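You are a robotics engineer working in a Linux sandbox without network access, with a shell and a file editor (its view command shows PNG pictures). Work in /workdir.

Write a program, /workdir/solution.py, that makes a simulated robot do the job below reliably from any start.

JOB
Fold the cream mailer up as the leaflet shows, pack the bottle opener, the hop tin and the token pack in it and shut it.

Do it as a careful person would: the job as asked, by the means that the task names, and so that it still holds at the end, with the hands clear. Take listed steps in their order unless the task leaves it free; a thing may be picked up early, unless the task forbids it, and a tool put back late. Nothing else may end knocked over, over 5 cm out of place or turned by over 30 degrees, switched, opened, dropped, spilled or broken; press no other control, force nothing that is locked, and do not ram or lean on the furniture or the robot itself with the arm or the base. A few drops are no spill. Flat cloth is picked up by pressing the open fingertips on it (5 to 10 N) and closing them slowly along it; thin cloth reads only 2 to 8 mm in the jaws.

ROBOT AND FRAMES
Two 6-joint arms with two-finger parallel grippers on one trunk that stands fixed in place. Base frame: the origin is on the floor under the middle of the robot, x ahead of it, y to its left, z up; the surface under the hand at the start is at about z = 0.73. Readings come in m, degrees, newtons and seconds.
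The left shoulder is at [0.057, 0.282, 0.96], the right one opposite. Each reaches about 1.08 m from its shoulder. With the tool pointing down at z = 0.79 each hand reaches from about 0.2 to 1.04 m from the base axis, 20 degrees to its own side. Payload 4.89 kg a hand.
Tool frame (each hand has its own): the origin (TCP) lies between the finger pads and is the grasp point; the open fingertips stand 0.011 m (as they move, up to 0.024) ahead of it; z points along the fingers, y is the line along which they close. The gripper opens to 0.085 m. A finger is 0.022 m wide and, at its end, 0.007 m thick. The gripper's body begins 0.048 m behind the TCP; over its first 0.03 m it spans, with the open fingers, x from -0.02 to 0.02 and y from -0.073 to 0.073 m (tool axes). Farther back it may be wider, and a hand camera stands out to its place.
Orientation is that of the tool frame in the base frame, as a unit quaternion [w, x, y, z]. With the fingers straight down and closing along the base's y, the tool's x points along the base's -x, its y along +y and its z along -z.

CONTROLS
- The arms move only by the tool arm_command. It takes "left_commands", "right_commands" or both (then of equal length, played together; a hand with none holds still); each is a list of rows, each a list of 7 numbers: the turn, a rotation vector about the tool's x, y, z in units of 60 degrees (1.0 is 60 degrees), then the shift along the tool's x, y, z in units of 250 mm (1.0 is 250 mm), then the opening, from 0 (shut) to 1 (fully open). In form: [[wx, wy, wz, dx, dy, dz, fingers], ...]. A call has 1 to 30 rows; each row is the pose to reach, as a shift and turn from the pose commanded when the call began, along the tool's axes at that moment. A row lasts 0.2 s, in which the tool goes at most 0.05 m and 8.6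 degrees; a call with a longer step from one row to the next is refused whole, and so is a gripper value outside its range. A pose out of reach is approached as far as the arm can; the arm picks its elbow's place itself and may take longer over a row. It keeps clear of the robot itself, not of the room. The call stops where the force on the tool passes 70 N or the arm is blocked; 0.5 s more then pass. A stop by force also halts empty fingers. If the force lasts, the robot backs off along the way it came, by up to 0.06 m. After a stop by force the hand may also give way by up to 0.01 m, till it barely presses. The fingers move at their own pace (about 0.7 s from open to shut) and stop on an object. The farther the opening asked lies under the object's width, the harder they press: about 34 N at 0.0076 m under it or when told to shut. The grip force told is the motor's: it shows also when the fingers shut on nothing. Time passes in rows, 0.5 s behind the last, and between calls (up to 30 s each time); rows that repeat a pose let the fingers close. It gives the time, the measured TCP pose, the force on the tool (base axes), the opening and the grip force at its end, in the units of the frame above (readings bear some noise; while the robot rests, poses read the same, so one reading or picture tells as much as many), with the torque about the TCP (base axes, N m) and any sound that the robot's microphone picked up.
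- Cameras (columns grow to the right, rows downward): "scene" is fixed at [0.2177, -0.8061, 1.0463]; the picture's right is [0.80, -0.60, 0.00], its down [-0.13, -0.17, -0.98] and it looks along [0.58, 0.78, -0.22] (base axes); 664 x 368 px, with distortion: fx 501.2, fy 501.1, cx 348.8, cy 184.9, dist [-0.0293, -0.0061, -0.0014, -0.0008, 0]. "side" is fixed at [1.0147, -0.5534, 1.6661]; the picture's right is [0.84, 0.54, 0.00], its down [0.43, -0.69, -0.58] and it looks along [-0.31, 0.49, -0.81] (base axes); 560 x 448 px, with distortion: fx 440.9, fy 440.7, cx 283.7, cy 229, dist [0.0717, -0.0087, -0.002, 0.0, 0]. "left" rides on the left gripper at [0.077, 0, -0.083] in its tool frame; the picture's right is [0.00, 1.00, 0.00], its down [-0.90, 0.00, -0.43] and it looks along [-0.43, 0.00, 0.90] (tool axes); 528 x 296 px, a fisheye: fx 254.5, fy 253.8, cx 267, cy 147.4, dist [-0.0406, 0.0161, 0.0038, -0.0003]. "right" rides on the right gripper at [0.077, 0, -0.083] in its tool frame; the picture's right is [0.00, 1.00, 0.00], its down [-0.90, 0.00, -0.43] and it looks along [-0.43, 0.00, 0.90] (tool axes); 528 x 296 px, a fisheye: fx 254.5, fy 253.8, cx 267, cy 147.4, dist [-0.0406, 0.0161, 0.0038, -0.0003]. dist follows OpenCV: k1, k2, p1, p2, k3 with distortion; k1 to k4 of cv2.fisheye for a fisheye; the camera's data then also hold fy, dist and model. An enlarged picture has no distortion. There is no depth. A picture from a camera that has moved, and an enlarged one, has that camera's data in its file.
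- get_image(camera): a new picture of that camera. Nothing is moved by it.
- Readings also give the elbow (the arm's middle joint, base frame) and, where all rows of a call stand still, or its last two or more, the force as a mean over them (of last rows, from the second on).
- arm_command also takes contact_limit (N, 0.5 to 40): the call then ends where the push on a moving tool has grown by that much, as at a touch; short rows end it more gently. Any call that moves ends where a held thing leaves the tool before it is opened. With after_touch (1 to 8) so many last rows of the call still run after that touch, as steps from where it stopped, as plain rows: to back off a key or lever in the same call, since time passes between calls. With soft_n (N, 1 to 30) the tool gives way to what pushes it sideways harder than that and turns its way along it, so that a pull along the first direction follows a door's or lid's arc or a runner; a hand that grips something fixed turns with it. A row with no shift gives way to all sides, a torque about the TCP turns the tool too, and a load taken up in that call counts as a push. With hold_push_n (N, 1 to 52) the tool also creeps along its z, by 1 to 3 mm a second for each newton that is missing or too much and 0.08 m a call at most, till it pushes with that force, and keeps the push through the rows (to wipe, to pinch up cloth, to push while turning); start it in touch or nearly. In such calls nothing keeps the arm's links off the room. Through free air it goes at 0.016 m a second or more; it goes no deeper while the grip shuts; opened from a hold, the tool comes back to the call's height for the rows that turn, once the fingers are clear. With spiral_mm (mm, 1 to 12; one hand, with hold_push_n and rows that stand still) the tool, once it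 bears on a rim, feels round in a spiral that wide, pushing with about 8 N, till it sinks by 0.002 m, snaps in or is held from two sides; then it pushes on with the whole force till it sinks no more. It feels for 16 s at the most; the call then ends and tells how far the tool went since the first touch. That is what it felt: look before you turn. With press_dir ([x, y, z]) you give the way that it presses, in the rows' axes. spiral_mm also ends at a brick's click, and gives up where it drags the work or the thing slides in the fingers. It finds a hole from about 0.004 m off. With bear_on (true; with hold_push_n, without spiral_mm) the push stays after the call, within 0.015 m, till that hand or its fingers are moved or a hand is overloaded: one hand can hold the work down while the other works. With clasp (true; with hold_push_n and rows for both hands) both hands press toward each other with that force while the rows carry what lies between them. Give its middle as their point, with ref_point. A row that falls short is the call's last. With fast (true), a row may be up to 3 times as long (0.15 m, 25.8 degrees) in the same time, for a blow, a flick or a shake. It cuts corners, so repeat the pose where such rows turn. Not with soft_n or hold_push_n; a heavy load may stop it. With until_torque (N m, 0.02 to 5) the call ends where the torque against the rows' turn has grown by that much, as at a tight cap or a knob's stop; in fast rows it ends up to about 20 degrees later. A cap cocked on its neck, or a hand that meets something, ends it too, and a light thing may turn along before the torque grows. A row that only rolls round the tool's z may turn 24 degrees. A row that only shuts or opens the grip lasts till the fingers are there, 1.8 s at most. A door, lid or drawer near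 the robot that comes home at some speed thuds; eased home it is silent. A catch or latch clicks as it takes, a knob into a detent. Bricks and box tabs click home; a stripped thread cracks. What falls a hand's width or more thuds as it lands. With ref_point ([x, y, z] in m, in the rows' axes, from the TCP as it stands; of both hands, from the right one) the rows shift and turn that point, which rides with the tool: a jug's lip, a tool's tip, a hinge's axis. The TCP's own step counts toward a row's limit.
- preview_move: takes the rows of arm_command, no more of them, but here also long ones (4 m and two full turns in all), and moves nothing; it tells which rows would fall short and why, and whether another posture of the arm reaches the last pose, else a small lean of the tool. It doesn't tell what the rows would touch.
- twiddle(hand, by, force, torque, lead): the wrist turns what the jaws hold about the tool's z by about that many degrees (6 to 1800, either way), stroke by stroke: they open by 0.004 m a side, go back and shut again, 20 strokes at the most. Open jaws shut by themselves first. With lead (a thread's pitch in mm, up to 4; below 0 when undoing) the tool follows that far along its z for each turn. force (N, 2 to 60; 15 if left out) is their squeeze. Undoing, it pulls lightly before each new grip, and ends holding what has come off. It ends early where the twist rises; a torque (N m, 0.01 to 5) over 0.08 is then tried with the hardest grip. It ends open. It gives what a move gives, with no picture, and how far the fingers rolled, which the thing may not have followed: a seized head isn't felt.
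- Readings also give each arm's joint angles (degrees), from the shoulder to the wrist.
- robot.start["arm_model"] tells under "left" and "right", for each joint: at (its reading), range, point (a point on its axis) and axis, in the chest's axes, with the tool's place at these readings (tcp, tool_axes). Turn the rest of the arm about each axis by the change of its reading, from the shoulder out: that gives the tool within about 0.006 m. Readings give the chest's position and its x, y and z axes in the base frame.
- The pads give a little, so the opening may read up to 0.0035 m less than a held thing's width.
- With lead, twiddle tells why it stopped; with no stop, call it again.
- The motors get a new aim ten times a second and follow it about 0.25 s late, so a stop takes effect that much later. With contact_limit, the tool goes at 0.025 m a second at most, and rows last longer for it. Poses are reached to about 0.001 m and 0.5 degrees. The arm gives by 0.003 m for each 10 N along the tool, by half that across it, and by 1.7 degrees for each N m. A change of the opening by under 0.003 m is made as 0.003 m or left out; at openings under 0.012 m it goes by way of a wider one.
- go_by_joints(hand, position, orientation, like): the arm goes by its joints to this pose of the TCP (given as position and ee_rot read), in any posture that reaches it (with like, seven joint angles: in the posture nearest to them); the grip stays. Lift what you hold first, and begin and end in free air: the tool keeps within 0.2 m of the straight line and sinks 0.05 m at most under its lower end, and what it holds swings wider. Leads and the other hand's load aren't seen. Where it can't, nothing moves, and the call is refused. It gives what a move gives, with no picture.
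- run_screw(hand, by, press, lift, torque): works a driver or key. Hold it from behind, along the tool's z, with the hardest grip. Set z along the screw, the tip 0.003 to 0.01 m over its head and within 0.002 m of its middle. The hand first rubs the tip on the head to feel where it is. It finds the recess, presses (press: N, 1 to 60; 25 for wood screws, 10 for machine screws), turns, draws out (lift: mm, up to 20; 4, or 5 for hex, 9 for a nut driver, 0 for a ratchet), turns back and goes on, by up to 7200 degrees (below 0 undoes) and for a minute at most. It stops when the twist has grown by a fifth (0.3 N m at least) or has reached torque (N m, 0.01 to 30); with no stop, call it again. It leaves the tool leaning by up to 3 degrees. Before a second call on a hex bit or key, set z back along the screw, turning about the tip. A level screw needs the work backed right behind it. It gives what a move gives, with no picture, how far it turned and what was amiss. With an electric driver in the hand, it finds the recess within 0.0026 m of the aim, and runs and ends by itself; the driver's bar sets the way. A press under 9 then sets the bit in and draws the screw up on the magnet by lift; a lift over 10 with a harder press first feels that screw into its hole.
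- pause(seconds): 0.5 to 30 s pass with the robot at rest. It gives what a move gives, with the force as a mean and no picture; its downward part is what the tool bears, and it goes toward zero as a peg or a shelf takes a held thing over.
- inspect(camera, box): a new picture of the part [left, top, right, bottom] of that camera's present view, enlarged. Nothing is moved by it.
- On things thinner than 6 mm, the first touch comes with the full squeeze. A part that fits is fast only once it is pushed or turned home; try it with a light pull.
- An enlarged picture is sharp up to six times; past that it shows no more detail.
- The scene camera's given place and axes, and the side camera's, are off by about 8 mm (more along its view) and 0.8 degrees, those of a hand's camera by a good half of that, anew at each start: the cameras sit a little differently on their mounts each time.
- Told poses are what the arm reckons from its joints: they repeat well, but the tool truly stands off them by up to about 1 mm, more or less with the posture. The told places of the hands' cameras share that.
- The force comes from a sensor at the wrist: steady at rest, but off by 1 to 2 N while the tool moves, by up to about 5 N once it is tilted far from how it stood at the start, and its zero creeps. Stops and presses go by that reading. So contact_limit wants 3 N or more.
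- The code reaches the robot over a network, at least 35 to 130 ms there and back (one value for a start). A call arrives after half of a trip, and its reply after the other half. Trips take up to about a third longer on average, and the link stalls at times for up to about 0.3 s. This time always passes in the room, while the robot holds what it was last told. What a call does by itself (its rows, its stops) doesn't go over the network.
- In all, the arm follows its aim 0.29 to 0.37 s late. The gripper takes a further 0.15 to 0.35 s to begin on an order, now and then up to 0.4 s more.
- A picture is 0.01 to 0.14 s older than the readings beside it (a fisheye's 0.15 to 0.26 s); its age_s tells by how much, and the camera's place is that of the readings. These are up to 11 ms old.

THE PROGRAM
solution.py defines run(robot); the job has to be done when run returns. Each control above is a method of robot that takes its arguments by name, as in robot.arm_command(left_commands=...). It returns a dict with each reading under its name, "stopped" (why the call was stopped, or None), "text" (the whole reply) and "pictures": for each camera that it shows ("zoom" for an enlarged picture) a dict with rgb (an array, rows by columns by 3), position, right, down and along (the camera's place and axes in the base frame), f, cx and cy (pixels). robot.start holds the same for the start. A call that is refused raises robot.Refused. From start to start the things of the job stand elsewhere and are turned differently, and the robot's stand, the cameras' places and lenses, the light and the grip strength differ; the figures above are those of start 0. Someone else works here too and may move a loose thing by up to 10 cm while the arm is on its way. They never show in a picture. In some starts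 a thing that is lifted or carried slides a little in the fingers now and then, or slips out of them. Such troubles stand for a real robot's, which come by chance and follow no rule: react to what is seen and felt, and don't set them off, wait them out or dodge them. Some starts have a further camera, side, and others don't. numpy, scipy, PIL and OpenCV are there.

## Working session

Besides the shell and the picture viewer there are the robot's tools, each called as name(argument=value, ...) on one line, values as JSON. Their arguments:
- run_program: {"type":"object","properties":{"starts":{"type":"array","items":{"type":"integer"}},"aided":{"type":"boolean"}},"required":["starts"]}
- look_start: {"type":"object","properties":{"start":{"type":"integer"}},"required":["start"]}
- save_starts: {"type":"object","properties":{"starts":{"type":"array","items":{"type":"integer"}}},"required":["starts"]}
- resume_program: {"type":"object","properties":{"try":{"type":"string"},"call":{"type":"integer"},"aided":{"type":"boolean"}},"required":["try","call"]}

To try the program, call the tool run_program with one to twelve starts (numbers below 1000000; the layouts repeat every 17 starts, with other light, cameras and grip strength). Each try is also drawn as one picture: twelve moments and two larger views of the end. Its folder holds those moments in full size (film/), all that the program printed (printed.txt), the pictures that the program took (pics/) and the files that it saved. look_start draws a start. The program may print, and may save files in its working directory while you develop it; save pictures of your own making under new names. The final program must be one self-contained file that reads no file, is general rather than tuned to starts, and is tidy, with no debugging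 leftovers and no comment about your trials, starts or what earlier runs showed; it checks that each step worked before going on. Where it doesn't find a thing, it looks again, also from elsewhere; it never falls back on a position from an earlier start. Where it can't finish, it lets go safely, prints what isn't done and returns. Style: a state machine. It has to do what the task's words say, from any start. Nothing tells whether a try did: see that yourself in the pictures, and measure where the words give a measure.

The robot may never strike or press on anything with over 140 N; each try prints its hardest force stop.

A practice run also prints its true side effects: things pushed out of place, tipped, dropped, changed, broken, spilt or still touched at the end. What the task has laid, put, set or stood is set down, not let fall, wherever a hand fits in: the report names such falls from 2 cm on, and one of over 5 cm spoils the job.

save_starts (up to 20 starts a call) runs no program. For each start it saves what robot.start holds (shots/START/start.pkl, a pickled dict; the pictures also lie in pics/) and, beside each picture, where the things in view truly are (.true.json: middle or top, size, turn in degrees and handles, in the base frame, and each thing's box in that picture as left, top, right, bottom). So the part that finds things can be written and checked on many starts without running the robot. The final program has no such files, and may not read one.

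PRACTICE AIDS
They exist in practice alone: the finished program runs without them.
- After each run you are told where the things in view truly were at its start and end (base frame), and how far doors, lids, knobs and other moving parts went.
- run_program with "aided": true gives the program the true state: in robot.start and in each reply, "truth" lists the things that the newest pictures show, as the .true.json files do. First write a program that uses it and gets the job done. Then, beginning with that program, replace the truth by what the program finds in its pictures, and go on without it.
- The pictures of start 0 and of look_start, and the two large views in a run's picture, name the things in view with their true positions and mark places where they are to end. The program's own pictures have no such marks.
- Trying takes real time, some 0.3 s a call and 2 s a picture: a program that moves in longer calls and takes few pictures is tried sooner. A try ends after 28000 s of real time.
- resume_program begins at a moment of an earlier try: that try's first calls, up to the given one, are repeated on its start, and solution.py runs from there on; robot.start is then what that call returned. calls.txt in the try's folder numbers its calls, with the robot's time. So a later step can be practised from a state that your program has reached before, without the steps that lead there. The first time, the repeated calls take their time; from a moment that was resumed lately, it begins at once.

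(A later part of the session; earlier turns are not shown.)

run_program(starts=[392,396,397,398,409,413,414,415,426,430,431,432], aided=true)

```text
start 392: the program ran to its end; ended at 381 s after 196 calls; force stops 0; side effects: bottle opener was let fall 4 cm into its place; picture: runs/058_start392/film.png
truly, at the start (base frame, m): cream mailer middle [0.666, 0.11, 0.731], turned -88.0 degrees; bottle opener middle [0.716, 0.437, 0.739], turned 91.0 degrees; cream mailer inside top [0.67, 0.11, 0.733], turned -88.0 degrees; hop tin middle [0.805, 0.394, 0.739], turned -58.0 degrees; token pack middle [0.705, -0.196, 0.739], turned -144.0 degrees; cream mailer right front ear middle [0.578, -0.02, 0.731], turned to -0.0 degrees (shut 90.0, open 0.0); cream mailer right outer wall middle [0.67, -0.025, 0.731], turned to 0.0 degrees (shut 90.0, open 0.0); cream mailer right wall top middle [0.671, -0.06, 0.731], turned to 0.0 degrees (shut 90.0, open 0.0); cream mailer right inner wall middle [0.672, -0.094, 0.731], turned to 0.0 degrees (shut 90.0, open 0.0); cream mailer front wall middle [0.573, 0.107, 0.731], turned to 0.0 degrees (shut 90.0, open 0.0); cream mailer right back ear middle [0.761, -0.015, 0.731], turned to 0.0 degrees (shut 90.0, open 0.0); cream mailer left inner wall middle [0.66, 0.314, 0.731], turned to 0.0 degrees (shut 90.0, open 0.0); cream mailer left wall top middle [0.661, 0.28, 0.731], turned to 0.0 degrees (shut 90.0, open 0.0); cream mailer back wall middle [0.759, 0.113, 0.731], turned to -0.0 degrees (shut 90.0, open 0.0); cream mailer left outer wall middle [0.662, 0.245, 0.731], turned to 0.0 degrees (shut 90.0, open 0.0); cream mailer left front ear middle [0.57, 0.234, 0.731], turned to -0.0 degrees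 (shut 90.0, open 0.0)
truly, at the end (base frame, m): cream mailer middle [0.616, 0.012, 0.731], turned -89.0 degrees; bottle opener middle [0.579, 0.136, 0.778], turned -89.0 degrees; cream mailer inside top [0.62, 0.012, 0.733], turned -89.0 degrees; hop tin middle [0.805, 0.394, 0.739], turned -58.0 degrees; token pack middle [0.76, -0.355, 0.739], turned -145.0 degrees; cream mailer left lid wing middle [0.678, 0.128, 0.855], turned to 0.7 degrees (shut 90.0, open 0.0); cream mailer right lid wing middle [0.68, -0.103, 0.855], turned to 0.0 degrees (shut 90.0, open 0.0); cream mailer left wall top middle [0.615, 0.112, 0.795], turned to 85.0 degrees (shut 90.0, open 0.0); cream mailer right wall top middle [0.617, -0.089, 0.795], turned to 85.1 degrees (shut 90.0, open 0.0); cream mailer tuck flap middle [0.68, 0.012, 0.942], turned to 0.3 degrees (shut 90.0, open 0.0); cream mailer right front ear middle [0.583, -0.089, 0.762], turned to 89.5 degrees (shut 90.0, open 0.0); cream mailer left front ear middle [0.58, 0.111, 0.762], turned to 89.5 degrees (shut 90.0, open 0.0); cream mailer left outer wall middle [0.615, 0.115, 0.763], turned to 89.6 degrees (shut 90.0, open 0.0); cream mailer right outer wall middle [0.617, -0.092, 0.763], turned to 89.6 degrees (shut 90.0, open 0.0); cream mailer left inner wall middle [0.615, 0.108, 0.764], turned to 94.3 degrees (shut 90.0, open 0.0); cream mailer right inner wall middle [0.617, -0.085, 0.764], turned to 94.2 degrees (shut 90.0, open 0.0)
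truly, parts that move: cream mailer right front ear turns from 90 (shut) to 0 (open) degrees: -0 at the start, -10.2 to 145.8 on the way, 89.5 at the end; cream mailer right outer wall turns from 90 (shut) to 0 (open) degrees: 0 at the start, 0 to 90.4 on the way, 89.6 at the end; cream mailer right wall top turns from 90 (shut) to 0 (open) degrees: 0 at the start, 0 to 99.6 on the way, 85.1 at the end; cream mailer right inner wall turns from 90 (shut) to 0 (open) degrees: 0 at the start, 0 to 108.4 on the way, 94.2 at the end; cream mailer front wall turns from 90 (shut) to 0 (open) degrees: 0 at the start, 0 to 139.8 on the way, 89 at the end; cream mailer right back ear turns from 90 (shut) to 0 (open) degrees: 0 at the start, -52.2 to 139.8 on the way, 89.5 at the end; cream mailer left inner wall turns from 90 (shut) to 0 (open) degrees: 0 at the start, 0 to 110.6 on the way, 94.3 at the end; cream mailer left wall top turns from 90 (shut) to 0 (open) degrees: 0 at the start, -0.2 to 99.4 on the way, 85 at the end
pack ['bottle opener']: forced drop at 150
search_for ['bottle opener']: it is not in sight
search_for ['bottle opener']: it is not in sight
search_for ['bottle opener']: it is not in sight
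Not done: packing the bottle opener, packing the hop tin, packing the token pack, shutting the lid

start 396: the program ran to its end; ended at 612 s after 307 calls; force stops 2, the hardest at 70 N; side effects: gift opener was dropped, not set down; bottle opener was let fall 6 cm into its place; picture: runs/058_start396/film.png
truly, at the start (base frame, m): cream mailer middle [0.607, -0.006, 0.731], turned -107.0 degrees; bottle opener middle [0.546, 0.314, 0.739], turned -37.0 degrees; cream mailer inside top [0.611, -0.007, 0.733], turned -107.0 degrees; hop tin middle [0.664, 0.386, 0.739], turned 82.0 degrees; token pack middle [0.641, -0.401, 0.739], turned -175.0 degrees; cream mailer right outer wall middle [0.568, -0.136, 0.731], turned to 0.0 degrees (shut 90.0, open 0.0); cream mailer right wall top middle [0.558, -0.169, 0.731], turned to 0.0 degrees (shut 90.0, open 0.0); cream mailer right back ear middle [0.658, -0.155, 0.731], turned to 0.0 degrees (shut 90.0, open 0.0); cream mailer right inner wall middle [0.548, -0.202, 0.731], turned to 0.0 degrees (shut 90.0, open 0.0); cream mailer left inner wall middle [0.666, 0.189, 0.731], turned to 0.0 degrees (shut 90.0, open 0.0); cream mailer right front ear middle [0.482, -0.102, 0.731], turned to -0.0 degrees (shut 90.0, open 0.0); cream mailer left wall top middle [0.656, 0.156, 0.731], turned to 0.0 degrees (shut 90.0, open 0.0); cream mailer back wall middle [0.696, -0.033, 0.731], turned to -0.0 degrees (shut 90.0, open 0.0); cream mailer right lid wing middle [0.751, -0.17, 0.731], turned to 0.0 degrees (shut 90.0, open 0.0); cream mailer left outer wall middle [0.646, 0.123, 0.731], turned to 0.0 degrees (shut 90.0, open 0.0); cream mailer front wall middle [0.518, 0.02, 0.731],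 turned to 0.0 degrees (shut 90.0, open 0.0)
truly, at the end (base frame, m): cream mailer middle [0.562, 0.035, 0.731], turned -89.0 degrees; bottle opener middle [0.525, 0.064, 0.744], turned -90.0 degrees; cream mailer inside top [0.566, 0.035, 0.733], turned -89.0 degrees; hop tin middle [0.581, 0.069, 0.742], turned 77.0 degrees; cream mailer left wall top middle [0.56, 0.136, 0.795], turned to 89.5 degrees (shut 90.0, open 0.0); cream mailer right wall top middle [0.564, -0.065, 0.794], turned to 92.0 degrees (shut 90.0, open 0.0); cream mailer right front ear middle [0.529, -0.065, 0.762], turned to 89.5 degrees (shut 90.0, open 0.0); cream mailer left front ear middle [0.526, 0.135, 0.762], turned to 89.5 degrees (shut 90.0, open 0.0); cream mailer left lid wing middle [0.56, 0.127, 0.769], turned to 90.1 degrees (shut 90.0, open 0.0); cream mailer right lid wing middle [0.564, -0.056, 0.769], turned to 91.5 degrees (shut 90.0, open 0.0); cream mailer left outer wall middle [0.56, 0.139, 0.763], turned to 89.6 degrees (shut 90.0, open 0.0); cream mailer right outer wall middle [0.564, -0.068, 0.763], turned to 89.6 degrees (shut 90.0, open 0.0); cream mailer left inner wall middle [0.56, 0.132, 0.764], turned to 89.9 degrees (shut 90.0, open 0.0); cream mailer right inner wall middle [0.564, -0.061, 0.763], turned to 87.4 degrees (shut 90.0, open 0.0); cream mailer left back ear middle [0.593, 0.136, 0.761], turned to 89.6 degrees (shut 90.0, open 0.0); cream mailer right back ear middle [0.597, -0.064, 0.761], turned to 89.6 degrees (shut 90.0, open 0.0)
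truly, parts that move: cream mailer right outer wall turns from 90 (shut) to 0 (open) degrees: 0 at the start, 0 to 90.4 on the way, 89.6 at the end; cream mailer right wall top turns from 90 (shut) to 0 (open) degrees: 0 at the start, 0 to 99.6 on the way, 92 at the end; cream mailer right back ear turns from 90 (shut) to 0 (open) degrees: 0 at the start, -47 to 143.9 on the way, 89.6 at the end; cream mailer right inner wall turns from 90 (shut) to 0 (open) degrees: 0 at the start, 0 to 109.6 on the way, 87.4 at the end; cream mailer left inner wall turns from 90 (shut) to 0 (open) degrees: 0 at the start, 0 to 99.8 on the way, 89.9 at the end; cream mailer right front ear turns from 90 (shut) to 0 (open) degrees: -0 at the start, -12.5 to 143.7 on the way, 89.5 at the end; cream mailer left wall top turns from 90 (shut) to 0 (open) degrees: 0 at the start, -0.6 to 99.3 on the way, 89.5 at the end; cream mailer back wall turns from 90 (shut) to 0 (open) degrees: -0 at the start, -0.4 to 152.8 on the way, 91.2 at the end
pack ['bottle opener']: forced drop at 90
push_home ['bottle opener']: stopped in row 7 (left hand): the force on the tool passed its limit at 70 N (the readings are from after the stop); the commanded pose is now the measured one
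push_home ['bottle opener']: stopped in row 8 (left hand): the force on the tool passed its limit at 70 N (the readings are from after the stop); the commanded pose is now the measured one
push_home ['hop tin']: a finger came down on something
The mailer is folded, packed and shut.

start 397: the program ran to its end; ended at 459 s after 239 calls; force stops 2, the hardest at 70 N; side effects: gift opener was dropped, not set down; bottle opener was let fall 7 cm into its place; picture: runs/058_start397/film.png
truly, at the start (base frame, m): cream mailer middle [0.656, -0.008, 0.731], turned -102.0 degrees; bottle opener middle [0.634, 0.326, 0.739], turned -9.0 degrees; cream mailer inside top [0.66, -0.009, 0.733], turned -102.0 degrees; hop tin middle [0.783, 0.359, 0.739], turned -113.0 degrees; token pack middle [0.737, -0.275, 0.739], turned -65.0 degrees; cream mailer left inner wall middle [0.7, 0.191, 0.731], turned to 0.0 degrees (shut 90.0, open 0.0); cream mailer left wall top middle [0.692, 0.158, 0.731], turned to 0.0 degrees (shut 90.0, open 0.0); cream mailer left outer wall middle [0.685, 0.124, 0.731], turned to 0.0 degrees (shut 90.0, open 0.0); leaflet middle [0.95, 0.337, 0.863], turned -92.0 degrees; cream mailer left front ear middle [0.594, 0.136, 0.731], turned to -0.0 degrees (shut 90.0, open 0.0); cream mailer right inner wall middle [0.612, -0.207, 0.731], turned to 0.0 degrees (shut 90.0, open 0.0); cream mailer right front ear middle [0.539, -0.112, 0.731], turned to -0.0 degrees (shut 90.0, open 0.0); cream mailer right wall top middle [0.619, -0.174, 0.731], turned to 0.0 degrees (shut 90.0, open 0.0); cream mailer right outer wall middle [0.626, -0.14, 0.731], turned to 0.0 degrees (shut 90.0, open 0.0); cream mailer left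 back ear middle [0.773, 0.097, 0.731], turned to 0.0 degrees (shut 90.0, open 0.0); cream mailer right back ear middle [0.718, -0.152, 0.731], turned to 0.0 degrees (shut 90.0, open 0.0)
truly, at the end (base frame, m): cream mailer middle [0.569, -0.008, 0.731], turned -90.0 degrees; bottle opener middle [0.543, 0.025, 0.742], turned -94.0 degrees; cream mailer inside top [0.573, -0.008, 0.733], turned -90.0 degrees; hop tin middle [0.551, 0.026, 0.76], turned -115.0 degrees; token pack middle [0.735, -0.369, 0.739], turned -65.0 degrees; cream mailer right lid wing middle [0.631, -0.123, 0.855], turned to 0.0 degrees (shut 90.0, open 0.0); cream mailer left lid wing middle [0.631, 0.108, 0.855], turned to 0.8 degrees (shut 90.0, open 0.0); cream mailer right wall top middle [0.569, -0.108, 0.794], turned to 90.8 degrees (shut 90.0, open 0.0); cream mailer tuck flap middle [0.632, -0.008, 0.942], turned to 0.3 degrees (shut 90.0, open 0.0); cream mailer left wall top middle [0.569, 0.092, 0.795], turned to 86.5 degrees (shut 90.0, open 0.0); cream mailer right front ear middle [0.535, -0.108, 0.761], turned to 89.6 degrees (shut 90.0, open 0.0); cream mailer left front ear middle [0.535, 0.092, 0.761], turned to 89.6 degrees (shut 90.0, open 0.0); cream mailer right outer wall middle [0.569, -0.111, 0.763], turned to 89.6 degrees (shut 90.0, open 0.0); cream mailer left outer wall middle [0.569, 0.096, 0.763], turned to 89.6 degrees (shut 90.0, open 0.0); cream mailer right inner wall middle [0.569, -0.104, 0.763], turned to 88.6 degrees (shut 90.0, open 0.0); cream mailer left inner wall middle [0.569, 0.089, 0.764], turned to 92.8 degrees (shut 90.0, open 0.0)
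truly, parts that move: cream mailer left inner wall turns from 90 (shut) to 0 (open) degrees: 0 at the start, 0 to 109.8 on the way, 92.8 at the end; cream mailer left wall top turns from 90 (shut) to 0 (open) degrees: 0 at the start, -0.4 to 99.2 on the way, 86.5 at the end; cream mailer left outer wall turns from 90 (shut) to 0 (open) degrees: 0 at the start, -0.1 to 90.4 on the way, 89.6 at the end; cream mailer left front ear turns from 90 (shut) to 0 (open) degrees: -0 at the start, -13.8 to 146.8 on the way, 89.6 at the end; cream mailer right inner wall turns from 90 (shut) to 0 (open) degrees: 0 at the start, 0 to 109.7 on the way, 88.6 at the end; cream mailer right front ear turns from 90 (shut) to 0 (open) degrees: -0 at the start, -13.8 to 144.3 on the way, 89.6 at the end; cream mailer right wall top turns from 90 (shut) to 0 (open) degrees: 0 at the start, 0 to 99.6 on the way, 90.8 at the end; cream mailer right outer wall turns from 90 (shut) to 0 (open) degrees: 0 at the start, 0 to 90.4 on the way, 89.6 at the end
pack ['bottle opener']: forced drop at 50
push_home ['bottle opener']: stopped in row 7 (left hand): the force on the tool passed its limit at 70 N (the readings are from after the stop); the commanded pose is now the measured one
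push_home ['bottle opener']: stopped in row 7 (left hand): the force on the tool passed its limit at 70 N (the readings are from after the stop); the commanded pose is now the measured one
make_room ['hop tin']: there is no room to slide the box to
make_room ['hop tin']: there is no room to slide the box to
make_room ['hop tin']: there is no room to slide the box to
Not done: packing the hop tin, packing the token pack, shutting the lid

start 398: the program ran to its end; ended at 610 s after 312 calls; force stops 2, the hardest at 70 N; side effects: gift opener was dropped, not set down; bottle opener was let fall 8 cm into its place; token pack was let fall 3 cm into its place; picture: runs/058_start398/film.png
truly, at the start (base frame, m): cream mailer middle [0.687, 0.038, 0.731], turned -134.0 degrees; bottle opener middle [0.69, 0.38, 0.739], turned 91.0 degrees; cream mailer inside top [0.69, 0.035, 0.733], turned -134.0 degrees; hop tin middle [0.808, 0.316, 0.739], turned -44.0 degrees; token pack middle [0.67, -0.349, 0.739], turned -160.0 degrees; cream mailer right back ear middle [0.664, -0.118, 0.731], turned to 0.0 degrees (shut 90.0, open 0.0); cream mailer right wall top middle [0.568, -0.084, 0.731], turned to 0.0 degrees (shut 90.0, open 0.0); cream mailer right inner wall middle [0.544, -0.108, 0.731], turned to 0.0 degrees (shut 90.0, open 0.0); cream mailer right outer wall middle [0.593, -0.059, 0.731], turned to 0.0 degrees (shut 90.0, open 0.0); cream mailer right lid wing middle [0.739, -0.175, 0.731], turned to 0.0 degrees (shut 90.0, open 0.0); cream mailer left front ear middle [0.711, 0.193, 0.731], turned to -0.0 degrees (shut 90.0, open 0.0); cream mailer right front ear middle [0.533, 0.011, 0.731], turned to -0.0 degrees (shut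 90.0, open 0.0); cream mailer back wall middle [0.754, -0.028, 0.731], turned to -0.0 degrees (shut 90.0, open 0.0); cream mailer front wall middle [0.621, 0.103, 0.731], turned to 0.0 degrees (shut 90.0, open 0.0); cream mailer lid middle [0.819, -0.092, 0.731], turned to -0.0 degrees (shut 90.0, open 0.0); cream mailer left outer wall middle [0.782, 0.134, 0.731], turned to 0.0 degrees (shut 90.0, open 0.0)
truly, at the end (base frame, m): cream mailer middle [0.611, 0.004, 0.731], turned -87.0 degrees; bottle opener middle [0.589, 0.013, 0.744], turned -86.0 degrees; cream mailer inside top [0.615, 0.005, 0.733], turned -87.0 degrees; hop tin middle [0.627, 0.032, 0.742], turned -40.0 degrees; token pack middle [0.598, -0.044, 0.747], turned -83.0 degrees; cream mailer left wall top middle [0.606, 0.105, 0.795], turned to 88.9 degrees (shut 90.0, open 0.0); cream mailer right wall top middle [0.617, -0.096, 0.795], turned to 87.9 degrees (shut 90.0, open 0.0); cream mailer left front ear middle [0.572, 0.103, 0.762], turned to 89.5 degrees (shut 90.0, open 0.0); cream mailer right front ear middle [0.582, -0.097, 0.762], turned to 89.5 degrees (shut 90.0, open 0.0); cream mailer left lid wing middle [0.607, 0.096, 0.769], turned to 91.0 degrees (shut 90.0, open 0.0); cream mailer left outer wall middle [0.606, 0.108, 0.763], turned to 89.6 degrees (shut 90.0, open 0.0); cream mailer left inner wall middle [0.606, 0.101, 0.764], turned to 90.4 degrees (shut 90.0, open 0.0); cream mailer right lid wing middle [0.617, -0.088, 0.769], turned to 88.7 degrees (shut 90.0, open 0.0); cream mailer right outer wall middle [0.617, -0.099, 0.763], turned to 89.6 degrees (shut 90.0, open 0.0); cream mailer right inner wall middle [0.616, -0.092, 0.764], turned to 91.8 degrees (shut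 90.0, open 0.0); cream mailer left back ear middle [0.64, 0.106, 0.761], turned to 89.5 degrees (shut 90.0, open 0.0)
truly, parts that move: cream mailer right back ear turns from 90 (shut) to 0 (open) degrees: 0 at the start, -54.8 to 140.2 on the way, 89.6 at the end; cream mailer right wall top turns from 90 (shut) to 0 (open) degrees: 0 at the start, 0 to 99.6 on the way, 87.9 at the end; cream mailer right inner wall turns from 90 (shut) to 0 (open) degrees: 0 at the start, 0 to 109.5 on the way, 91.8 at the end; cream mailer right outer wall turns from 90 (shut) to 0 (open) degrees: 0 at the start, 0 to 90.4 on the way, 89.6 at the end; cream mailer right lid wing turns from 90 (shut) to 0 (open) degrees: 0 at the start, 0 to 162 on the way, 88.7 at the end; cream mailer left front ear turns from 90 (shut) to 0 (open) degrees: -0 at the start, -12.7 to 141.6 on the way, 89.5 at the end; cream mailer right front ear turns from 90 (shut) to 0 (open) degrees: -0 at the start, -12.7 to 146.8 on the way, 89.5 at the end; cream mailer back wall turns from 90 (shut) to 0 (open) degrees: -0 at the start, -0.4 to 154.9 on the way, 90.7 at the end
pack ['bottle opener']: forced drop at 15
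push_home ['bottle opener']: stopped in row 8 (left hand): the force on the tool passed its limit at 70 N (the readings are from after the stop); the commanded pose is now the measured one
push_home ['bottle opener']: stopped in row 8 (left hand): the force on the tool passed its limit at 70 N (the readings are from after the stop); the commanded pose is now the measured one
push_home ['hop tin']: a finger came down on something
push_home ['hop tin']: a finger came down on something
shut_lid []: the lid meets something
The mailer is folded, packed and shut.

start 409: the program ran to its end; ended at 600 s after 302 calls; force stops 0; side effects: none; picture: runs/058_start409/film.png
truly, at the start (base frame, m): cream mailer middle [0.666, 0.11, 0.731], turned -88.0 degrees; bottle opener middle [0.716, 0.437, 0.739], turned 91.0 degrees; cream mailer inside top [0.67, 0.11, 0.733], turned -88.0 degrees; hop tin middle [0.805, 0.394, 0.739], turned -58.0 degrees; token pack middle [0.705, -0.196, 0.739], turned -145.0 degrees; cream mailer right inner wall middle [0.672, -0.095, 0.731], turned to 0.0 degrees (shut 90.0, open 0.0); cream mailer right wall top middle [0.671, -0.06, 0.731], turned to 0.0 degrees (shut 90.0, open 0.0); cream mailer right front ear middle [0.578, -0.02, 0.731], turned to -0.0 degrees (shut 90.0, open 0.0); cream mailer right outer wall middle [0.67, -0.025, 0.731], turned to 0.0 degrees (shut 90.0, open 0.0); cream mailer left inner wall middle [0.66, 0.314, 0.731], turned to 0.0 degrees (shut 90.0, open 0.0); cream mailer left front ear middle [0.57, 0.234, 0.731], turned to -0.0 degrees (shut 90.0, open 0.0); cream mailer right back ear middle [0.761, -0.015, 0.731], turned to 0.0 degrees (shut 90.0, open 0.0); cream mailer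 left wall top middle [0.661, 0.279, 0.731], turned to 0.0 degrees (shut 90.0, open 0.0); cream mailer left outer wall middle [0.662, 0.245, 0.731], turned to 0.0 degrees (shut 90.0, open 0.0); cream mailer front wall middle [0.573, 0.107, 0.731], turned to 0.0 degrees (shut 90.0, open 0.0); cream mailer back wall middle [0.759, 0.112, 0.731], turned to -0.0 degrees (shut 90.0, open 0.0)
truly, at the end (base frame, m): cream mailer middle [0.62, -0.05, 0.731], turned -89.0 degrees; bottle opener middle [0.659, -0.048, 0.742], turned -91.0 degrees; cream mailer inside top [0.624, -0.05, 0.733], turned -89.0 degrees; hop tin middle [0.604, 0.009, 0.742], turned -62.0 degrees; token pack middle [0.602, -0.075, 0.742], turned -89.0 degrees; cream mailer right wall top middle [0.621, -0.15, 0.794], turned to 90.4 degrees (shut 90.0, open 0.0); cream mailer left wall top middle [0.619, 0.051, 0.795], turned to 87.9 degrees (shut 90.0, open 0.0); cream mailer right front ear middle [0.586, -0.15, 0.762], turned to 89.5 degrees (shut 90.0, open 0.0); cream mailer left front ear middle [0.584, 0.05, 0.762], turned to 89.5 degrees (shut 90.0, open 0.0); cream mailer right lid wing middle [0.621, -0.141, 0.769], turned to 91.0 degrees (shut 90.0, open 0.0); cream mailer left lid wing middle [0.619, 0.042, 0.769], turned to 90.8 degrees (shut 90.0, open 0.0); cream mailer right outer wall middle [0.621, -0.153, 0.763], turned to 89.6 degrees (shut 90.0, open 0.0); cream mailer left outer wall middle [0.619, 0.054, 0.763], turned to 89.6 degrees (shut 90.0, open 0.0); cream mailer right inner wall middle [0.621, -0.146, 0.763], turned to 88.9 degrees (shut 90.0, open 0.0); cream mailer left inner wall middle [0.619, 0.047, 0.764], turned to 91.4 degrees (shut 90.0, open 0.0); cream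 mailer right back ear middle [0.654, -0.149, 0.761], turned to 89.6 degrees (shut 90.0, open 0.0)
truly, parts that move: cream mailer right inner wall turns from 90 (shut) to 0 (open) degrees: 0 at the start, 0 to 107 on the way, 88.9 at the end; cream mailer right wall top turns from 90 (shut) to 0 (open) degrees: 0 at the start, 0 to 99.6 on the way, 90.4 at the end; cream mailer right front ear turns from 90 (shut) to 0 (open) degrees: -0 at the start, -13.4 to 143 on the way, 89.5 at the end; cream mailer right outer wall turns from 90 (shut) to 0 (open) degrees: 0 at the start, 0 to 90.4 on the way, 89.6 at the end; cream mailer left inner wall turns from 90 (shut) to 0 (open) degrees: 0 at the start, 0 to 108.1 on the way, 91.4 at the end; cream mailer left front ear turns from 90 (shut) to 0 (open) degrees: -0 at the start, -13.4 to 144.3 on the way, 89.5 at the end; cream mailer right back ear turns from 90 (shut) to 0 (open) degrees: 0 at the start, -41 to 143.2 on the way, 89.6 at the end; cream mailer left wall top turns from 90 (shut) to 0 (open) degrees: 0 at the start, -0.5 to 98.6 on the way, 87.9 at the end
pack ['hop tin']: forced drop at 140
The mailer is folded, packed and shut.

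start 413: the program ran to its end; ended at 609 s after 320 calls; force stops 0; side effects: none; picture: runs/058_start413/film.png
truly, at the start (base frame, m): cream mailer middle [0.607, -0.006, 0.731], turned -107.0 degrees; bottle opener middle [0.546, 0.314, 0.739], turned -37.0 degrees; cream mailer inside top [0.611, -0.007, 0.733], turned -107.0 degrees; hop tin middle [0.664, 0.386, 0.739], turned 82.0 degrees; token pack middle [0.641, -0.401, 0.739], turned -175.0 degrees; cream mailer right outer wall middle [0.568, -0.136, 0.731], turned to 0.0 degrees (shut 90.0, open 0.0); cream mailer right wall top middle [0.558, -0.169, 0.731], turned to 0.0 degrees (shut 90.0, open 0.0); cream mailer right inner wall middle [0.548, -0.202, 0.731], turned to 0.0 degrees (shut 90.0, open 0.0); cream mailer right back ear middle [0.658, -0.155, 0.731], turned to 0.0 degrees (shut 90.0, open 0.0); cream mailer right front ear middle [0.482, -0.102, 0.731], turned to -0.0 degrees (shut 90.0, open 0.0); cream mailer left inner wall middle [0.666, 0.189, 0.731], turned to 0.0 degrees (shut 90.0, open 0.0); cream mailer left front ear middle [0.556, 0.142, 0.731], turned to -0.0 degrees (shut 90.0, open 0.0); cream mailer right lid wing middle [0.751, -0.17, 0.731], turned to 0.0 degrees (shut 90.0, open 0.0); cream mailer back wall middle [0.696, -0.033, 0.731], turned to -0.0 degrees (shut 90.0, open 0.0); cream mailer left wall top middle [0.656, 0.156, 0.731], turned to 0.0 degrees (shut 90.0, open 0.0); cream mailer front wall middle [0.518, 0.02, 0.731], turned to 0.0 degrees (shut 90.0, open 0.0)
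truly, at the end (base frame, m): cream mailer middle [0.558, 0.035, 0.731], turned -89.0 degrees; bottle opener middle [0.595, 0.036, 0.742], turned -89.0 degrees; cream mailer inside top [0.562, 0.035, 0.733], turned -89.0 degrees; hop tin middle [0.541, 0.093, 0.742], turned -79.0 degrees; token pack middle [0.538, 0.007, 0.742], turned -89.0 degrees; cream mailer left wall top middle [0.557, 0.135, 0.795], turned to 88.5 degrees (shut 90.0, open 0.0); cream mailer right wall top middle [0.56, -0.065, 0.795], turned to 86.4 degrees (shut 90.0, open 0.0); cream mailer left front ear middle [0.522, 0.135, 0.762], turned to 89.5 degrees (shut 90.0, open 0.0); cream mailer right front ear middle [0.525, -0.065, 0.762], turned to 89.5 degrees (shut 90.0, open 0.0); cream mailer left lid wing middle [0.557, 0.126, 0.769], turned to 93.1 degrees (shut 90.0, open 0.0); cream mailer right lid wing middle [0.56, -0.057, 0.769], turned to 90.6 degrees (shut 90.0, open 0.0); cream mailer left outer wall middle [0.557, 0.139, 0.763], turned to 89.6 degrees (shut 90.0, open 0.0); cream mailer right outer wall middle [0.56, -0.068, 0.763], turned to 89.6 degrees (shut 90.0, open 0.0); cream mailer left inner wall middle [0.557, 0.132, 0.764], turned to 90.8 degrees (shut 90.0, open 0.0); cream mailer right inner wall middle [0.56, -0.061, 0.764], turned to 92.9 degrees (shut 90.0, open 0.0); cream mailer left back ear middle [0.59, 0.136, 0.761], turned to 89.6 degrees (shut 90.0, open 0.0)
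truly, parts that move: cream mailer right outer wall turns from 90 (shut) to 0 (open) degrees: 0 at the start, 0 to 90.4 on the way, 89.6 at the end; cream mailer right wall top turns from 90 (shut) to 0 (open) degrees: 0 at the start, 0 to 99.5 on the way, 86.4 at the end; cream mailer right inner wall turns from 90 (shut) to 0 (open) degrees: 0 at the start, -0.1 to 108.5 on the way, 92.9 at the end; cream mailer right back ear turns from 90 (shut) to 0 (open) degrees: 0 at the start, -42.9 to 141.8 on the way, 89.5 at the end; cream mailer right front ear turns from 90 (shut) to 0 (open) degrees: -0 at the start, -11.7 to 145.4 on the way, 89.5 at the end; cream mailer left inner wall turns from 90 (shut) to 0 (open) degrees: 0 at the start, 0 to 109.7 on the way, 90.8 at the end; cream mailer left front ear turns from 90 (shut) to 0 (open) degrees: -0 at the start, -11.7 to 144.1 on the way, 89.5 at the end; cream mailer right lid wing turns from 90 (shut) to 0 (open) degrees: 0 at the start, 0 to 160.1 on the way, 90.6 at the end
pack ['hop tin']: forced drop at 100
The mailer is folded, packed and shut.

start 414: the program ran to its end; ended at 581 s after 283 calls; force stops 0; side effects: gift tin was dropped, not set down; hop tin was let fall 8 cm into its place; picture: runs/058_start414/film.png
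truly, at the start (base frame, m): cream mailer middle [0.656, -0.008, 0.731], turned -102.0 degrees; bottle opener middle [0.634, 0.326, 0.739], turned -9.0 degrees; cream mailer inside top [0.66, -0.009, 0.733], turned -102.0 degrees; hop tin middle [0.783, 0.359, 0.739], turned -113.0 degrees; token pack middle [0.737, -0.275, 0.739], turned -65.0 degrees; cream mailer right outer wall middle [0.626, -0.14, 0.731], turned to 0.0 degrees (shut 90.0, open 0.0); cream mailer right wall top middle [0.619, -0.174, 0.731], turned to 0.0 degrees (shut 90.0, open 0.0); cream mailer right inner wall middle [0.612, -0.207, 0.731], turned to 0.0 degrees (shut 90.0, open 0.0); cream mailer right back ear middle [0.718, -0.152, 0.731], turned to 0.0 degrees (shut 90.0, open 0.0); cream mailer right front ear middle [0.539, -0.112, 0.731], turned to -0.0 degrees (shut 90.0, open 0.0); cream mailer back wall middle [0.747, -0.028, 0.731], turned to -0.0 degrees (shut 90.0, open 0.0); cream mailer front wall middle [0.565, 0.012, 0.731], turned to 0.0 degrees (shut 90.0, open 0.0); cream mailer right lid wing middle [0.812, -0.161, 0.731], turned to 0.0 degrees (shut 90.0, open 0.0); cream mailer lid middle [0.836, -0.048, 0.731], turned to -0.0 degrees (shut 90.0, open 0.0); cream mailer left inner wall middle [0.7, 0.191, 0.731], turned to 0.0 degrees (shut 90.0, open 0.0); leaflet middle [0.95, 0.337, 0.863], turned -92.0 degrees
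truly, at the end (base frame, m): cream mailer middle [0.56, -0.005, 0.731], turned -89.0 degrees; bottle opener middle [0.598, -0.001, 0.742], turned -89.0 degrees; cream mailer inside top [0.564, -0.005, 0.733], turned -89.0 degrees; hop tin middle [0.552, 0.053, 0.742], turned -133.0 degrees; token pack middle [0.542, -0.034, 0.742], turned -89.0 degrees; cream mailer left wall top middle [0.558, 0.096, 0.795], turned to 87.9 degrees (shut 90.0, open 0.0); cream mailer right wall top middle [0.562, -0.105, 0.794], turned to 92.8 degrees (shut 90.0, open 0.0); cream mailer right front ear middle [0.527, -0.105, 0.762], turned to 89.5 degrees (shut 90.0, open 0.0); cream mailer left front ear middle [0.523, 0.095, 0.762], turned to 89.5 degrees (shut 90.0, open 0.0); cream mailer right lid wing middle [0.562, -0.096, 0.769], turned to 92.5 degrees (shut 90.0, open 0.0); cream mailer left lid wing middle [0.558, 0.086, 0.769], turned to 93.5 degrees (shut 90.0, open 0.0); cream mailer left outer wall middle [0.557, 0.099, 0.763], turned to 89.6 degrees (shut 90.0, open 0.0); cream mailer right outer wall middle [0.562, -0.108, 0.763], turned to 89.6 degrees (shut 90.0, open 0.0); cream mailer left inner wall middle [0.558, 0.092, 0.764], turned to 91.5 degrees (shut 90.0, open 0.0); cream mailer right inner wall middle [0.561, -0.101, 0.763], turned to 86.5 degrees (shut 90.0, open 0.0); cream mailer left back ear middle [0.591, 0.096, 0.761], turned to 89.6 degrees (shut 90.0, open 0.0)
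truly, parts that move: cream mailer right outer wall turns from 90 (shut) to 0 (open) degrees: 0 at the start, 0 to 90.4 on the way, 89.6 at the end; cream mailer right wall top turns from 90 (shut) to 0 (open) degrees: 0 at the start, 0 to 99.5 on the way, 92.8 at the end; cream mailer right inner wall turns from 90 (shut) to 0 (open) degrees: 0 at the start, 0 to 109.5 on the way, 86.5 at the end; cream mailer right back ear turns from 90 (shut) to 0 (open) degrees: 0 at the start, -53.3 to 144 on the way, 89.5 at the end; cream mailer right front ear turns from 90 (shut) to 0 (open) degrees: -0 at the start, -11.7 to 144.5 on the way, 89.5 at the end; cream mailer back wall turns from 90 (shut) to 0 (open) degrees: -0 at the start, -0.4 to 154.5 on the way, 91.1 at the end; cream mailer front wall turns from 90 (shut) to 0 (open) degrees: 0 at the start, 0 to 140.5 on the way, 89.2 at the end; cream mailer right lid wing turns from 90 (shut) to 0 (open) degrees: 0 at the start, 0 to 162.5 on the way, 92.5 at the end
pack ['hop tin']: forced drop at 70
The mailer is folded, packed and shut.

start 415: the program ran to its end; ended at 602 s after 297 calls; force stops 0; side effects: gift tin was dropped, not set down; hop tin was let fall 8 cm into its place; picture: runs/058_start415/film.png
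truly, at the start (base frame, m): cream mailer middle [0.687, 0.038, 0.731], turned -134.0 degrees; bottle opener middle [0.69, 0.38, 0.739], turned 91.0 degrees; cream mailer inside top [0.69, 0.035, 0.733], turned -134.0 degrees; hop tin middle [0.808, 0.316, 0.739], turned -44.0 degrees; token pack middle [0.67, -0.349, 0.739], turned -160.0 degrees; cream mailer right back ear middle [0.664, -0.118, 0.731], turned to 0.0 degrees (shut 90.0, open 0.0); cream mailer right inner wall middle [0.544, -0.108, 0.731], turned to 0.0 degrees (shut 90.0, open 0.0); cream mailer right wall top middle [0.568, -0.084, 0.731], turned to 0.0 degrees (shut 90.0, open 0.0); cream mailer right lid wing middle [0.739, -0.175, 0.731], turned to 0.0 degrees (shut 90.0, open 0.0); cream mailer right outer wall middle [0.593, -0.059, 0.731], turned to 0.0 degrees (shut 90.0, open 0.0); cream mailer back wall middle [0.754, -0.028, 0.731], turned to -0.0 degrees (shut 90.0, open 0.0); cream mailer right front ear middle [0.533, 0.011, 0.731], turned to -0.0 degrees (shut 90.0, open 0.0); cream mailer lid middle [0.819, -0.092, 0.731], turned to -0.0 degrees (shut 90.0, open 0.0); cream mailer left front ear middle [0.711, 0.193, 0.731], turned to -0.0 degrees (shut 90.0, open 0.0); cream mailer tuck flap middle [0.882, -0.153, 0.731], turned to -0.0 degrees (shut 90.0, open 0.0); cream mailer front wall middle [0.621, 0.103, 0.731], turned to 0.0 degrees (shut 90.0, open 0.0)
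truly, at the end (base frame, m): cream mailer middle [0.612, -0.003, 0.731], turned -89.0 degrees; bottle opener middle [0.65, -0.002, 0.742], turned -89.0 degrees; cream mailer inside top [0.616, -0.003, 0.733], turned -89.0 degrees; hop tin middle [0.608, 0.057, 0.742], turned -133.0 degrees; token pack middle [0.593, -0.03, 0.742], turned -89.0 degrees; cream mailer left wall top middle [0.61, 0.097, 0.795], turned to 87.4 degrees (shut 90.0, open 0.0); cream mailer right wall top middle [0.614, -0.103, 0.795], turned to 90.1 degrees (shut 90.0, open 0.0); cream mailer right front ear middle [0.58, -0.104, 0.762], turned to 89.5 degrees (shut 90.0, open 0.0); cream mailer left front ear middle [0.576, 0.097, 0.762], turned to 89.5 degrees (shut 90.0, open 0.0); cream mailer left lid wing middle [0.61, 0.088, 0.769], turned to 92.6 degrees (shut 90.0, open 0.0); cream mailer right lid wing middle [0.614, -0.094, 0.769], turned to 91.6 degrees (shut 90.0, open 0.0); cream mailer left outer wall middle [0.61, 0.101, 0.763], turned to 89.6 degrees (shut 90.0, open 0.0); cream mailer right outer wall middle [0.614, -0.106, 0.763], turned to 89.6 degrees (shut 90.0, open 0.0); cream mailer left inner wall middle [0.61, 0.093, 0.764], turned to 91.9 degrees (shut 90.0, open 0.0); cream mailer right inner wall middle [0.614, -0.099, 0.763], turned to 89.3 degrees (shut 90.0, open 0.0); cream mailer left back ear middle [0.643, 0.098, 0.761], turned to 89.6 degrees (shut 90.0, open 0.0)
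truly, parts that move: cream mailer right back ear turns from 90 (shut) to 0 (open) degrees: 0 at the start, -41.9 to 145.6 on the way, 89.5 at the end; cream mailer right inner wall turns from 90 (shut) to 0 (open) degrees: 0 at the start, 0 to 106.6 on the way, 89.3 at the end; cream mailer right wall top turns from 90 (shut) to 0 (open) degrees: 0 at the start, 0 to 99.6 on the way, 90.1 at the end; cream mailer right lid wing turns from 90 (shut) to 0 (open) degrees: 0 at the start, 0 to 161.2 on the way, 91.6 at the end; cream mailer right outer wall turns from 90 (shut) to 0 (open) degrees: 0 at the start, 0 to 90.4 on the way, 89.6 at the end; cream mailer back wall turns from 90 (shut) to 0 (open) degrees: -0 at the start, -0.4 to 151.5 on the way, 91.2 at the end; cream mailer right front ear turns from 90 (shut) to 0 (open) degrees: -0 at the start, -14.8 to 143 on the way, 89.5 at the end; cream mailer lid turns from 90 (shut) to 0 (open) degrees: -0 at the start, -5.6 to 91 on the way, 91 at the end
pack ['hop tin']: forced drop at 40
The mailer is folded, packed and shut.

start 426: the program ran to its end; ended at 601 s after 302 calls; force stops 0; side effects: none; picture: runs/058_start426/film.png
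truly, at the start (base frame, m): cream mailer middle [0.666, 0.11, 0.731], turned -88.0 degrees; bottle opener middle [0.716, 0.437, 0.739], turned 91.0 degrees; cream mailer inside top [0.67, 0.11, 0.733], turned -88.0 degrees; hop tin middle [0.805, 0.394, 0.739], turned -58.0 degrees; token pack middle [0.705, -0.196, 0.739], turned -145.0 degrees; cream mailer right front ear middle [0.578, -0.02, 0.731], turned to -0.0 degrees (shut 90.0, open 0.0); cream mailer right inner wall middle [0.672, -0.095, 0.731], turned to 0.0 degrees (shut 90.0, open 0.0); cream mailer right wall top middle [0.671, -0.06, 0.731], turned to 0.0 degrees (shut 90.0, open 0.0); cream mailer right outer wall middle [0.67, -0.025, 0.731], turned to 0.0 degrees (shut 90.0, open 0.0); cream mailer left inner wall middle [0.66, 0.314, 0.731], turned to 0.0 degrees (shut 90.0, open 0.0); cream mailer left wall top middle [0.661, 0.279, 0.731], turned to 0.0 degrees (shut 90.0, open 0.0); cream mailer left front ear middle [0.57, 0.234, 0.731], turned to -0.0 degrees (shut 90.0, open 0.0); cream mailer left outer wall middle [0.662, 0.245, 0.731], turned to 0.0 degrees (shut 90.0, open 0.0); cream mailer front wall middle [0.573, 0.107, 0.731], turned to 0.0 degrees (shut 90.0, open 0.0); cream mailer right back ear middle [0.761, -0.015, 0.731], turned to 0.0 degrees (shut 90.0, open 0.0); cream mailer left back ear middle [0.754, 0.24, 0.731], turned to 0.0 degrees (shut 90.0, open 0.0)
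truly, at the end (base frame, m): cream mailer middle [0.609, 0.052, 0.731], turned -88.0 degrees; bottle opener middle [0.648, 0.051, 0.742], turned -88.0 degrees; cream mailer inside top [0.613, 0.052, 0.733], turned -88.0 degrees; hop tin middle [0.593, 0.108, 0.742], turned -60.0 degrees; token pack middle [0.594, 0.023, 0.742], turned -88.0 degrees; cream mailer left wall top middle [0.605, 0.152, 0.794], turned to 90.9 degrees (shut 90.0, open 0.0); cream mailer right wall top middle [0.613, -0.048, 0.795], turned to 86.9 degrees (shut 90.0, open 0.0); cream mailer left front ear middle [0.571, 0.15, 0.762], turned to 89.5 degrees (shut 90.0, open 0.0); cream mailer right front ear middle [0.579, -0.05, 0.762], turned to 89.5 degrees (shut 90.0, open 0.0); cream mailer left lid wing middle [0.606, 0.143, 0.769], turned to 92.2 degrees (shut 90.0, open 0.0); cream mailer left outer wall middle [0.605, 0.155, 0.763], turned to 89.6 degrees (shut 90.0, open 0.0); cream mailer right lid wing middle [0.614, -0.04, 0.769], turned to 91.3 degrees (shut 90.0, open 0.0); cream mailer left inner wall middle [0.605, 0.148, 0.763], turned to 88.4 degrees (shut 90.0, open 0.0); cream mailer right outer wall middle [0.614, -0.052, 0.763], turned to 89.6 degrees (shut 90.0, open 0.0); cream mailer right inner wall middle [0.613, -0.045, 0.764], turned to 92.5 degrees (shut 90.0, open 0.0); cream mailer left back ear middle [0.639, 0.153, 0.761], turned to 89.6 degrees (shut 90.0, open 0.0)
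truly, parts that move: cream mailer right front ear turns from 90 (shut) to 0 (open) degrees: -0 at the start, -12.4 to 143 on the way, 89.5 at the end; cream mailer right inner wall turns from 90 (shut) to 0 (open) degrees: 0 at the start, 0 to 109.3 on the way, 92.5 at the end; cream mailer right wall top turns from 90 (shut) to 0 (open) degrees: 0 at the start, 0 to 99.6 on the way, 86.9 at the end; cream mailer right outer wall turns from 90 (shut) to 0 (open) degrees: 0 at the start, 0 to 90.4 on the way, 89.6 at the end; cream mailer left inner wall turns from 90 (shut) to 0 (open) degrees: 0 at the start, 0 to 109 on the way, 88.4 at the end; cream mailer left wall top turns from 90 (shut) to 0 (open) degrees: 0 at the start, -0.1 to 99.3 on the way, 90.9 at the end; cream mailer left front ear turns from 90 (shut) to 0 (open) degrees: -0 at the start, -12.4 to 144.2 on the way, 89.5 at the end; cream mailer left outer wall turns from 90 (shut) to 0 (open) degrees: 0 at the start, -0.1 to 90.4 on the way, 89.6 at the end
pack ['token pack']: forced drop at -140
The mailer is folded, packed and shut.

start 430: the program ran to its end; ended at 596 s after 315 calls; force stops 0; side effects: none; picture: runs/058_start430/film.png
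truly, at the start (base frame, m): cream mailer middle [0.607, -0.006, 0.731], turned -107.0 degrees; bottle opener middle [0.546, 0.314, 0.739], turned -37.0 degrees; cream mailer inside top [0.611, -0.007, 0.733], turned -107.0 degrees; hop tin middle [0.664, 0.386, 0.739], turned 82.0 degrees; token pack middle [0.641, -0.401, 0.739], turned -175.0 degrees; cream mailer right back ear middle [0.658, -0.155, 0.731], turned to 0.0 degrees (shut 90.0, open 0.0); cream mailer right lid wing middle [0.751, -0.17, 0.731], turned to 0.0 degrees (shut 90.0, open 0.0); cream mailer right wall top middle [0.558, -0.169, 0.731], turned to 0.0 degrees (shut 90.0, open 0.0); cream mailer right inner wall middle [0.548, -0.202, 0.731], turned to 0.0 degrees (shut 90.0, open 0.0); cream mailer right outer wall middle [0.568, -0.136, 0.731], turned to 0.0 degrees (shut 90.0, open 0.0); cream mailer left front ear middle [0.556, 0.142, 0.731], turned to -0.0 degrees (shut 90.0, open 0.0); cream mailer left inner wall middle [0.666, 0.189, 0.731], turned to 0.0 degrees (shut 90.0, open 0.0); cream mailer back wall middle [0.696, -0.033, 0.731], turned to -0.0 degrees (shut 90.0, open 0.0); cream mailer lid middle [0.783, -0.06, 0.731], turned to -0.0 degrees (shut 90.0, open 0.0); cream mailer left wall top middle [0.656, 0.156, 0.731], turned to 0.0 degrees (shut 90.0, open 0.0); cream mailer left outer wall middle [0.646, 0.123, 0.731], turned to 0.0 degrees (shut 90.0, open 0.0)
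truly, at the end (base frame, m): cream mailer middle [0.579, -0.01, 0.731], turned -89.0 degrees; bottle opener middle [0.619, -0.009, 0.742], turned -90.0 degrees; cream mailer inside top [0.583, -0.01, 0.733], turned -89.0 degrees; hop tin middle [0.563, 0.049, 0.742], turned 83.0 degrees; token pack middle [0.561, -0.037, 0.742], turned 91.0 degrees; cream mailer right wall top middle [0.58, -0.11, 0.795], turned to 85.5 degrees (shut 90.0, open 0.0); cream mailer left wall top middle [0.578, 0.091, 0.795], turned to 85.6 degrees (shut 90.0, open 0.0); cream mailer right front ear middle [0.545, -0.11, 0.762], turned to 89.5 degrees (shut 90.0, open 0.0); cream mailer left front ear middle [0.543, 0.09, 0.762], turned to 89.5 degrees (shut 90.0, open 0.0); cream mailer right lid wing middle [0.58, -0.101, 0.769], turned to 91.8 degrees (shut 90.0, open 0.0); cream mailer left lid wing middle [0.578, 0.082, 0.769], turned to 91.2 degrees (shut 90.0, open 0.0); cream mailer right outer wall middle [0.58, -0.113, 0.763], turned to 89.6 degrees (shut 90.0, open 0.0); cream mailer left outer wall middle [0.578, 0.094, 0.763], turned to 89.6 degrees (shut 90.0, open 0.0); cream mailer right inner wall middle [0.58, -0.106, 0.764], turned to 93.8 degrees (shut 90.0, open 0.0); cream mailer left inner wall middle [0.578, 0.087, 0.764], turned to 93.7 degrees (shut 90.0, open 0.0); cream mailer left back ear middle [0.611, 0.091, 0.761], turned to 89.6 degrees (shut 90.0, open 0.0)
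truly, parts that move: cream mailer right back ear turns from 90 (shut) to 0 (open) degrees: 0 at the start, -49.3 to 142 on the way, 89.5 at the end; cream mailer right lid wing turns from 90 (shut) to 0 (open) degrees: 0 at the start, 0 to 162.3 on the way, 91.8 at the end; cream mailer right wall top turns from 90 (shut) to 0 (open) degrees: 0 at the start, 0 to 99.5 on the way, 85.5 at the end; cream mailer right inner wall turns from 90 (shut) to 0 (open) degrees: 0 at the start, 0 to 108.3 on the way, 93.8 at the end; cream mailer right outer wall turns from 90 (shut) to 0 (open) degrees: 0 at the start, 0 to 90.4 on the way, 89.6 at the end; cream mailer left front ear turns from 90 (shut) to 0 (open) degrees: -0 at the start, -13.5 to 144.5 on the way, 89.5 at the end; cream mailer left inner wall turns from 90 (shut) to 0 (open) degrees: 0 at the start, 0 to 109 on the way, 93.7 at the end; cream mailer back wall turns from 90 (shut) to 0 (open) degrees: -0 at the start, -0.4 to 153.4 on the way, 91.2 at the end
pack ['token pack']: forced drop at -100
The mailer is folded, packed and shut.

start 431: the program ran to its end; ended at 485 s after 263 calls; force stops 0; side effects: token pack was let fall 2 cm into its place; picture: runs/058_start431/film.png
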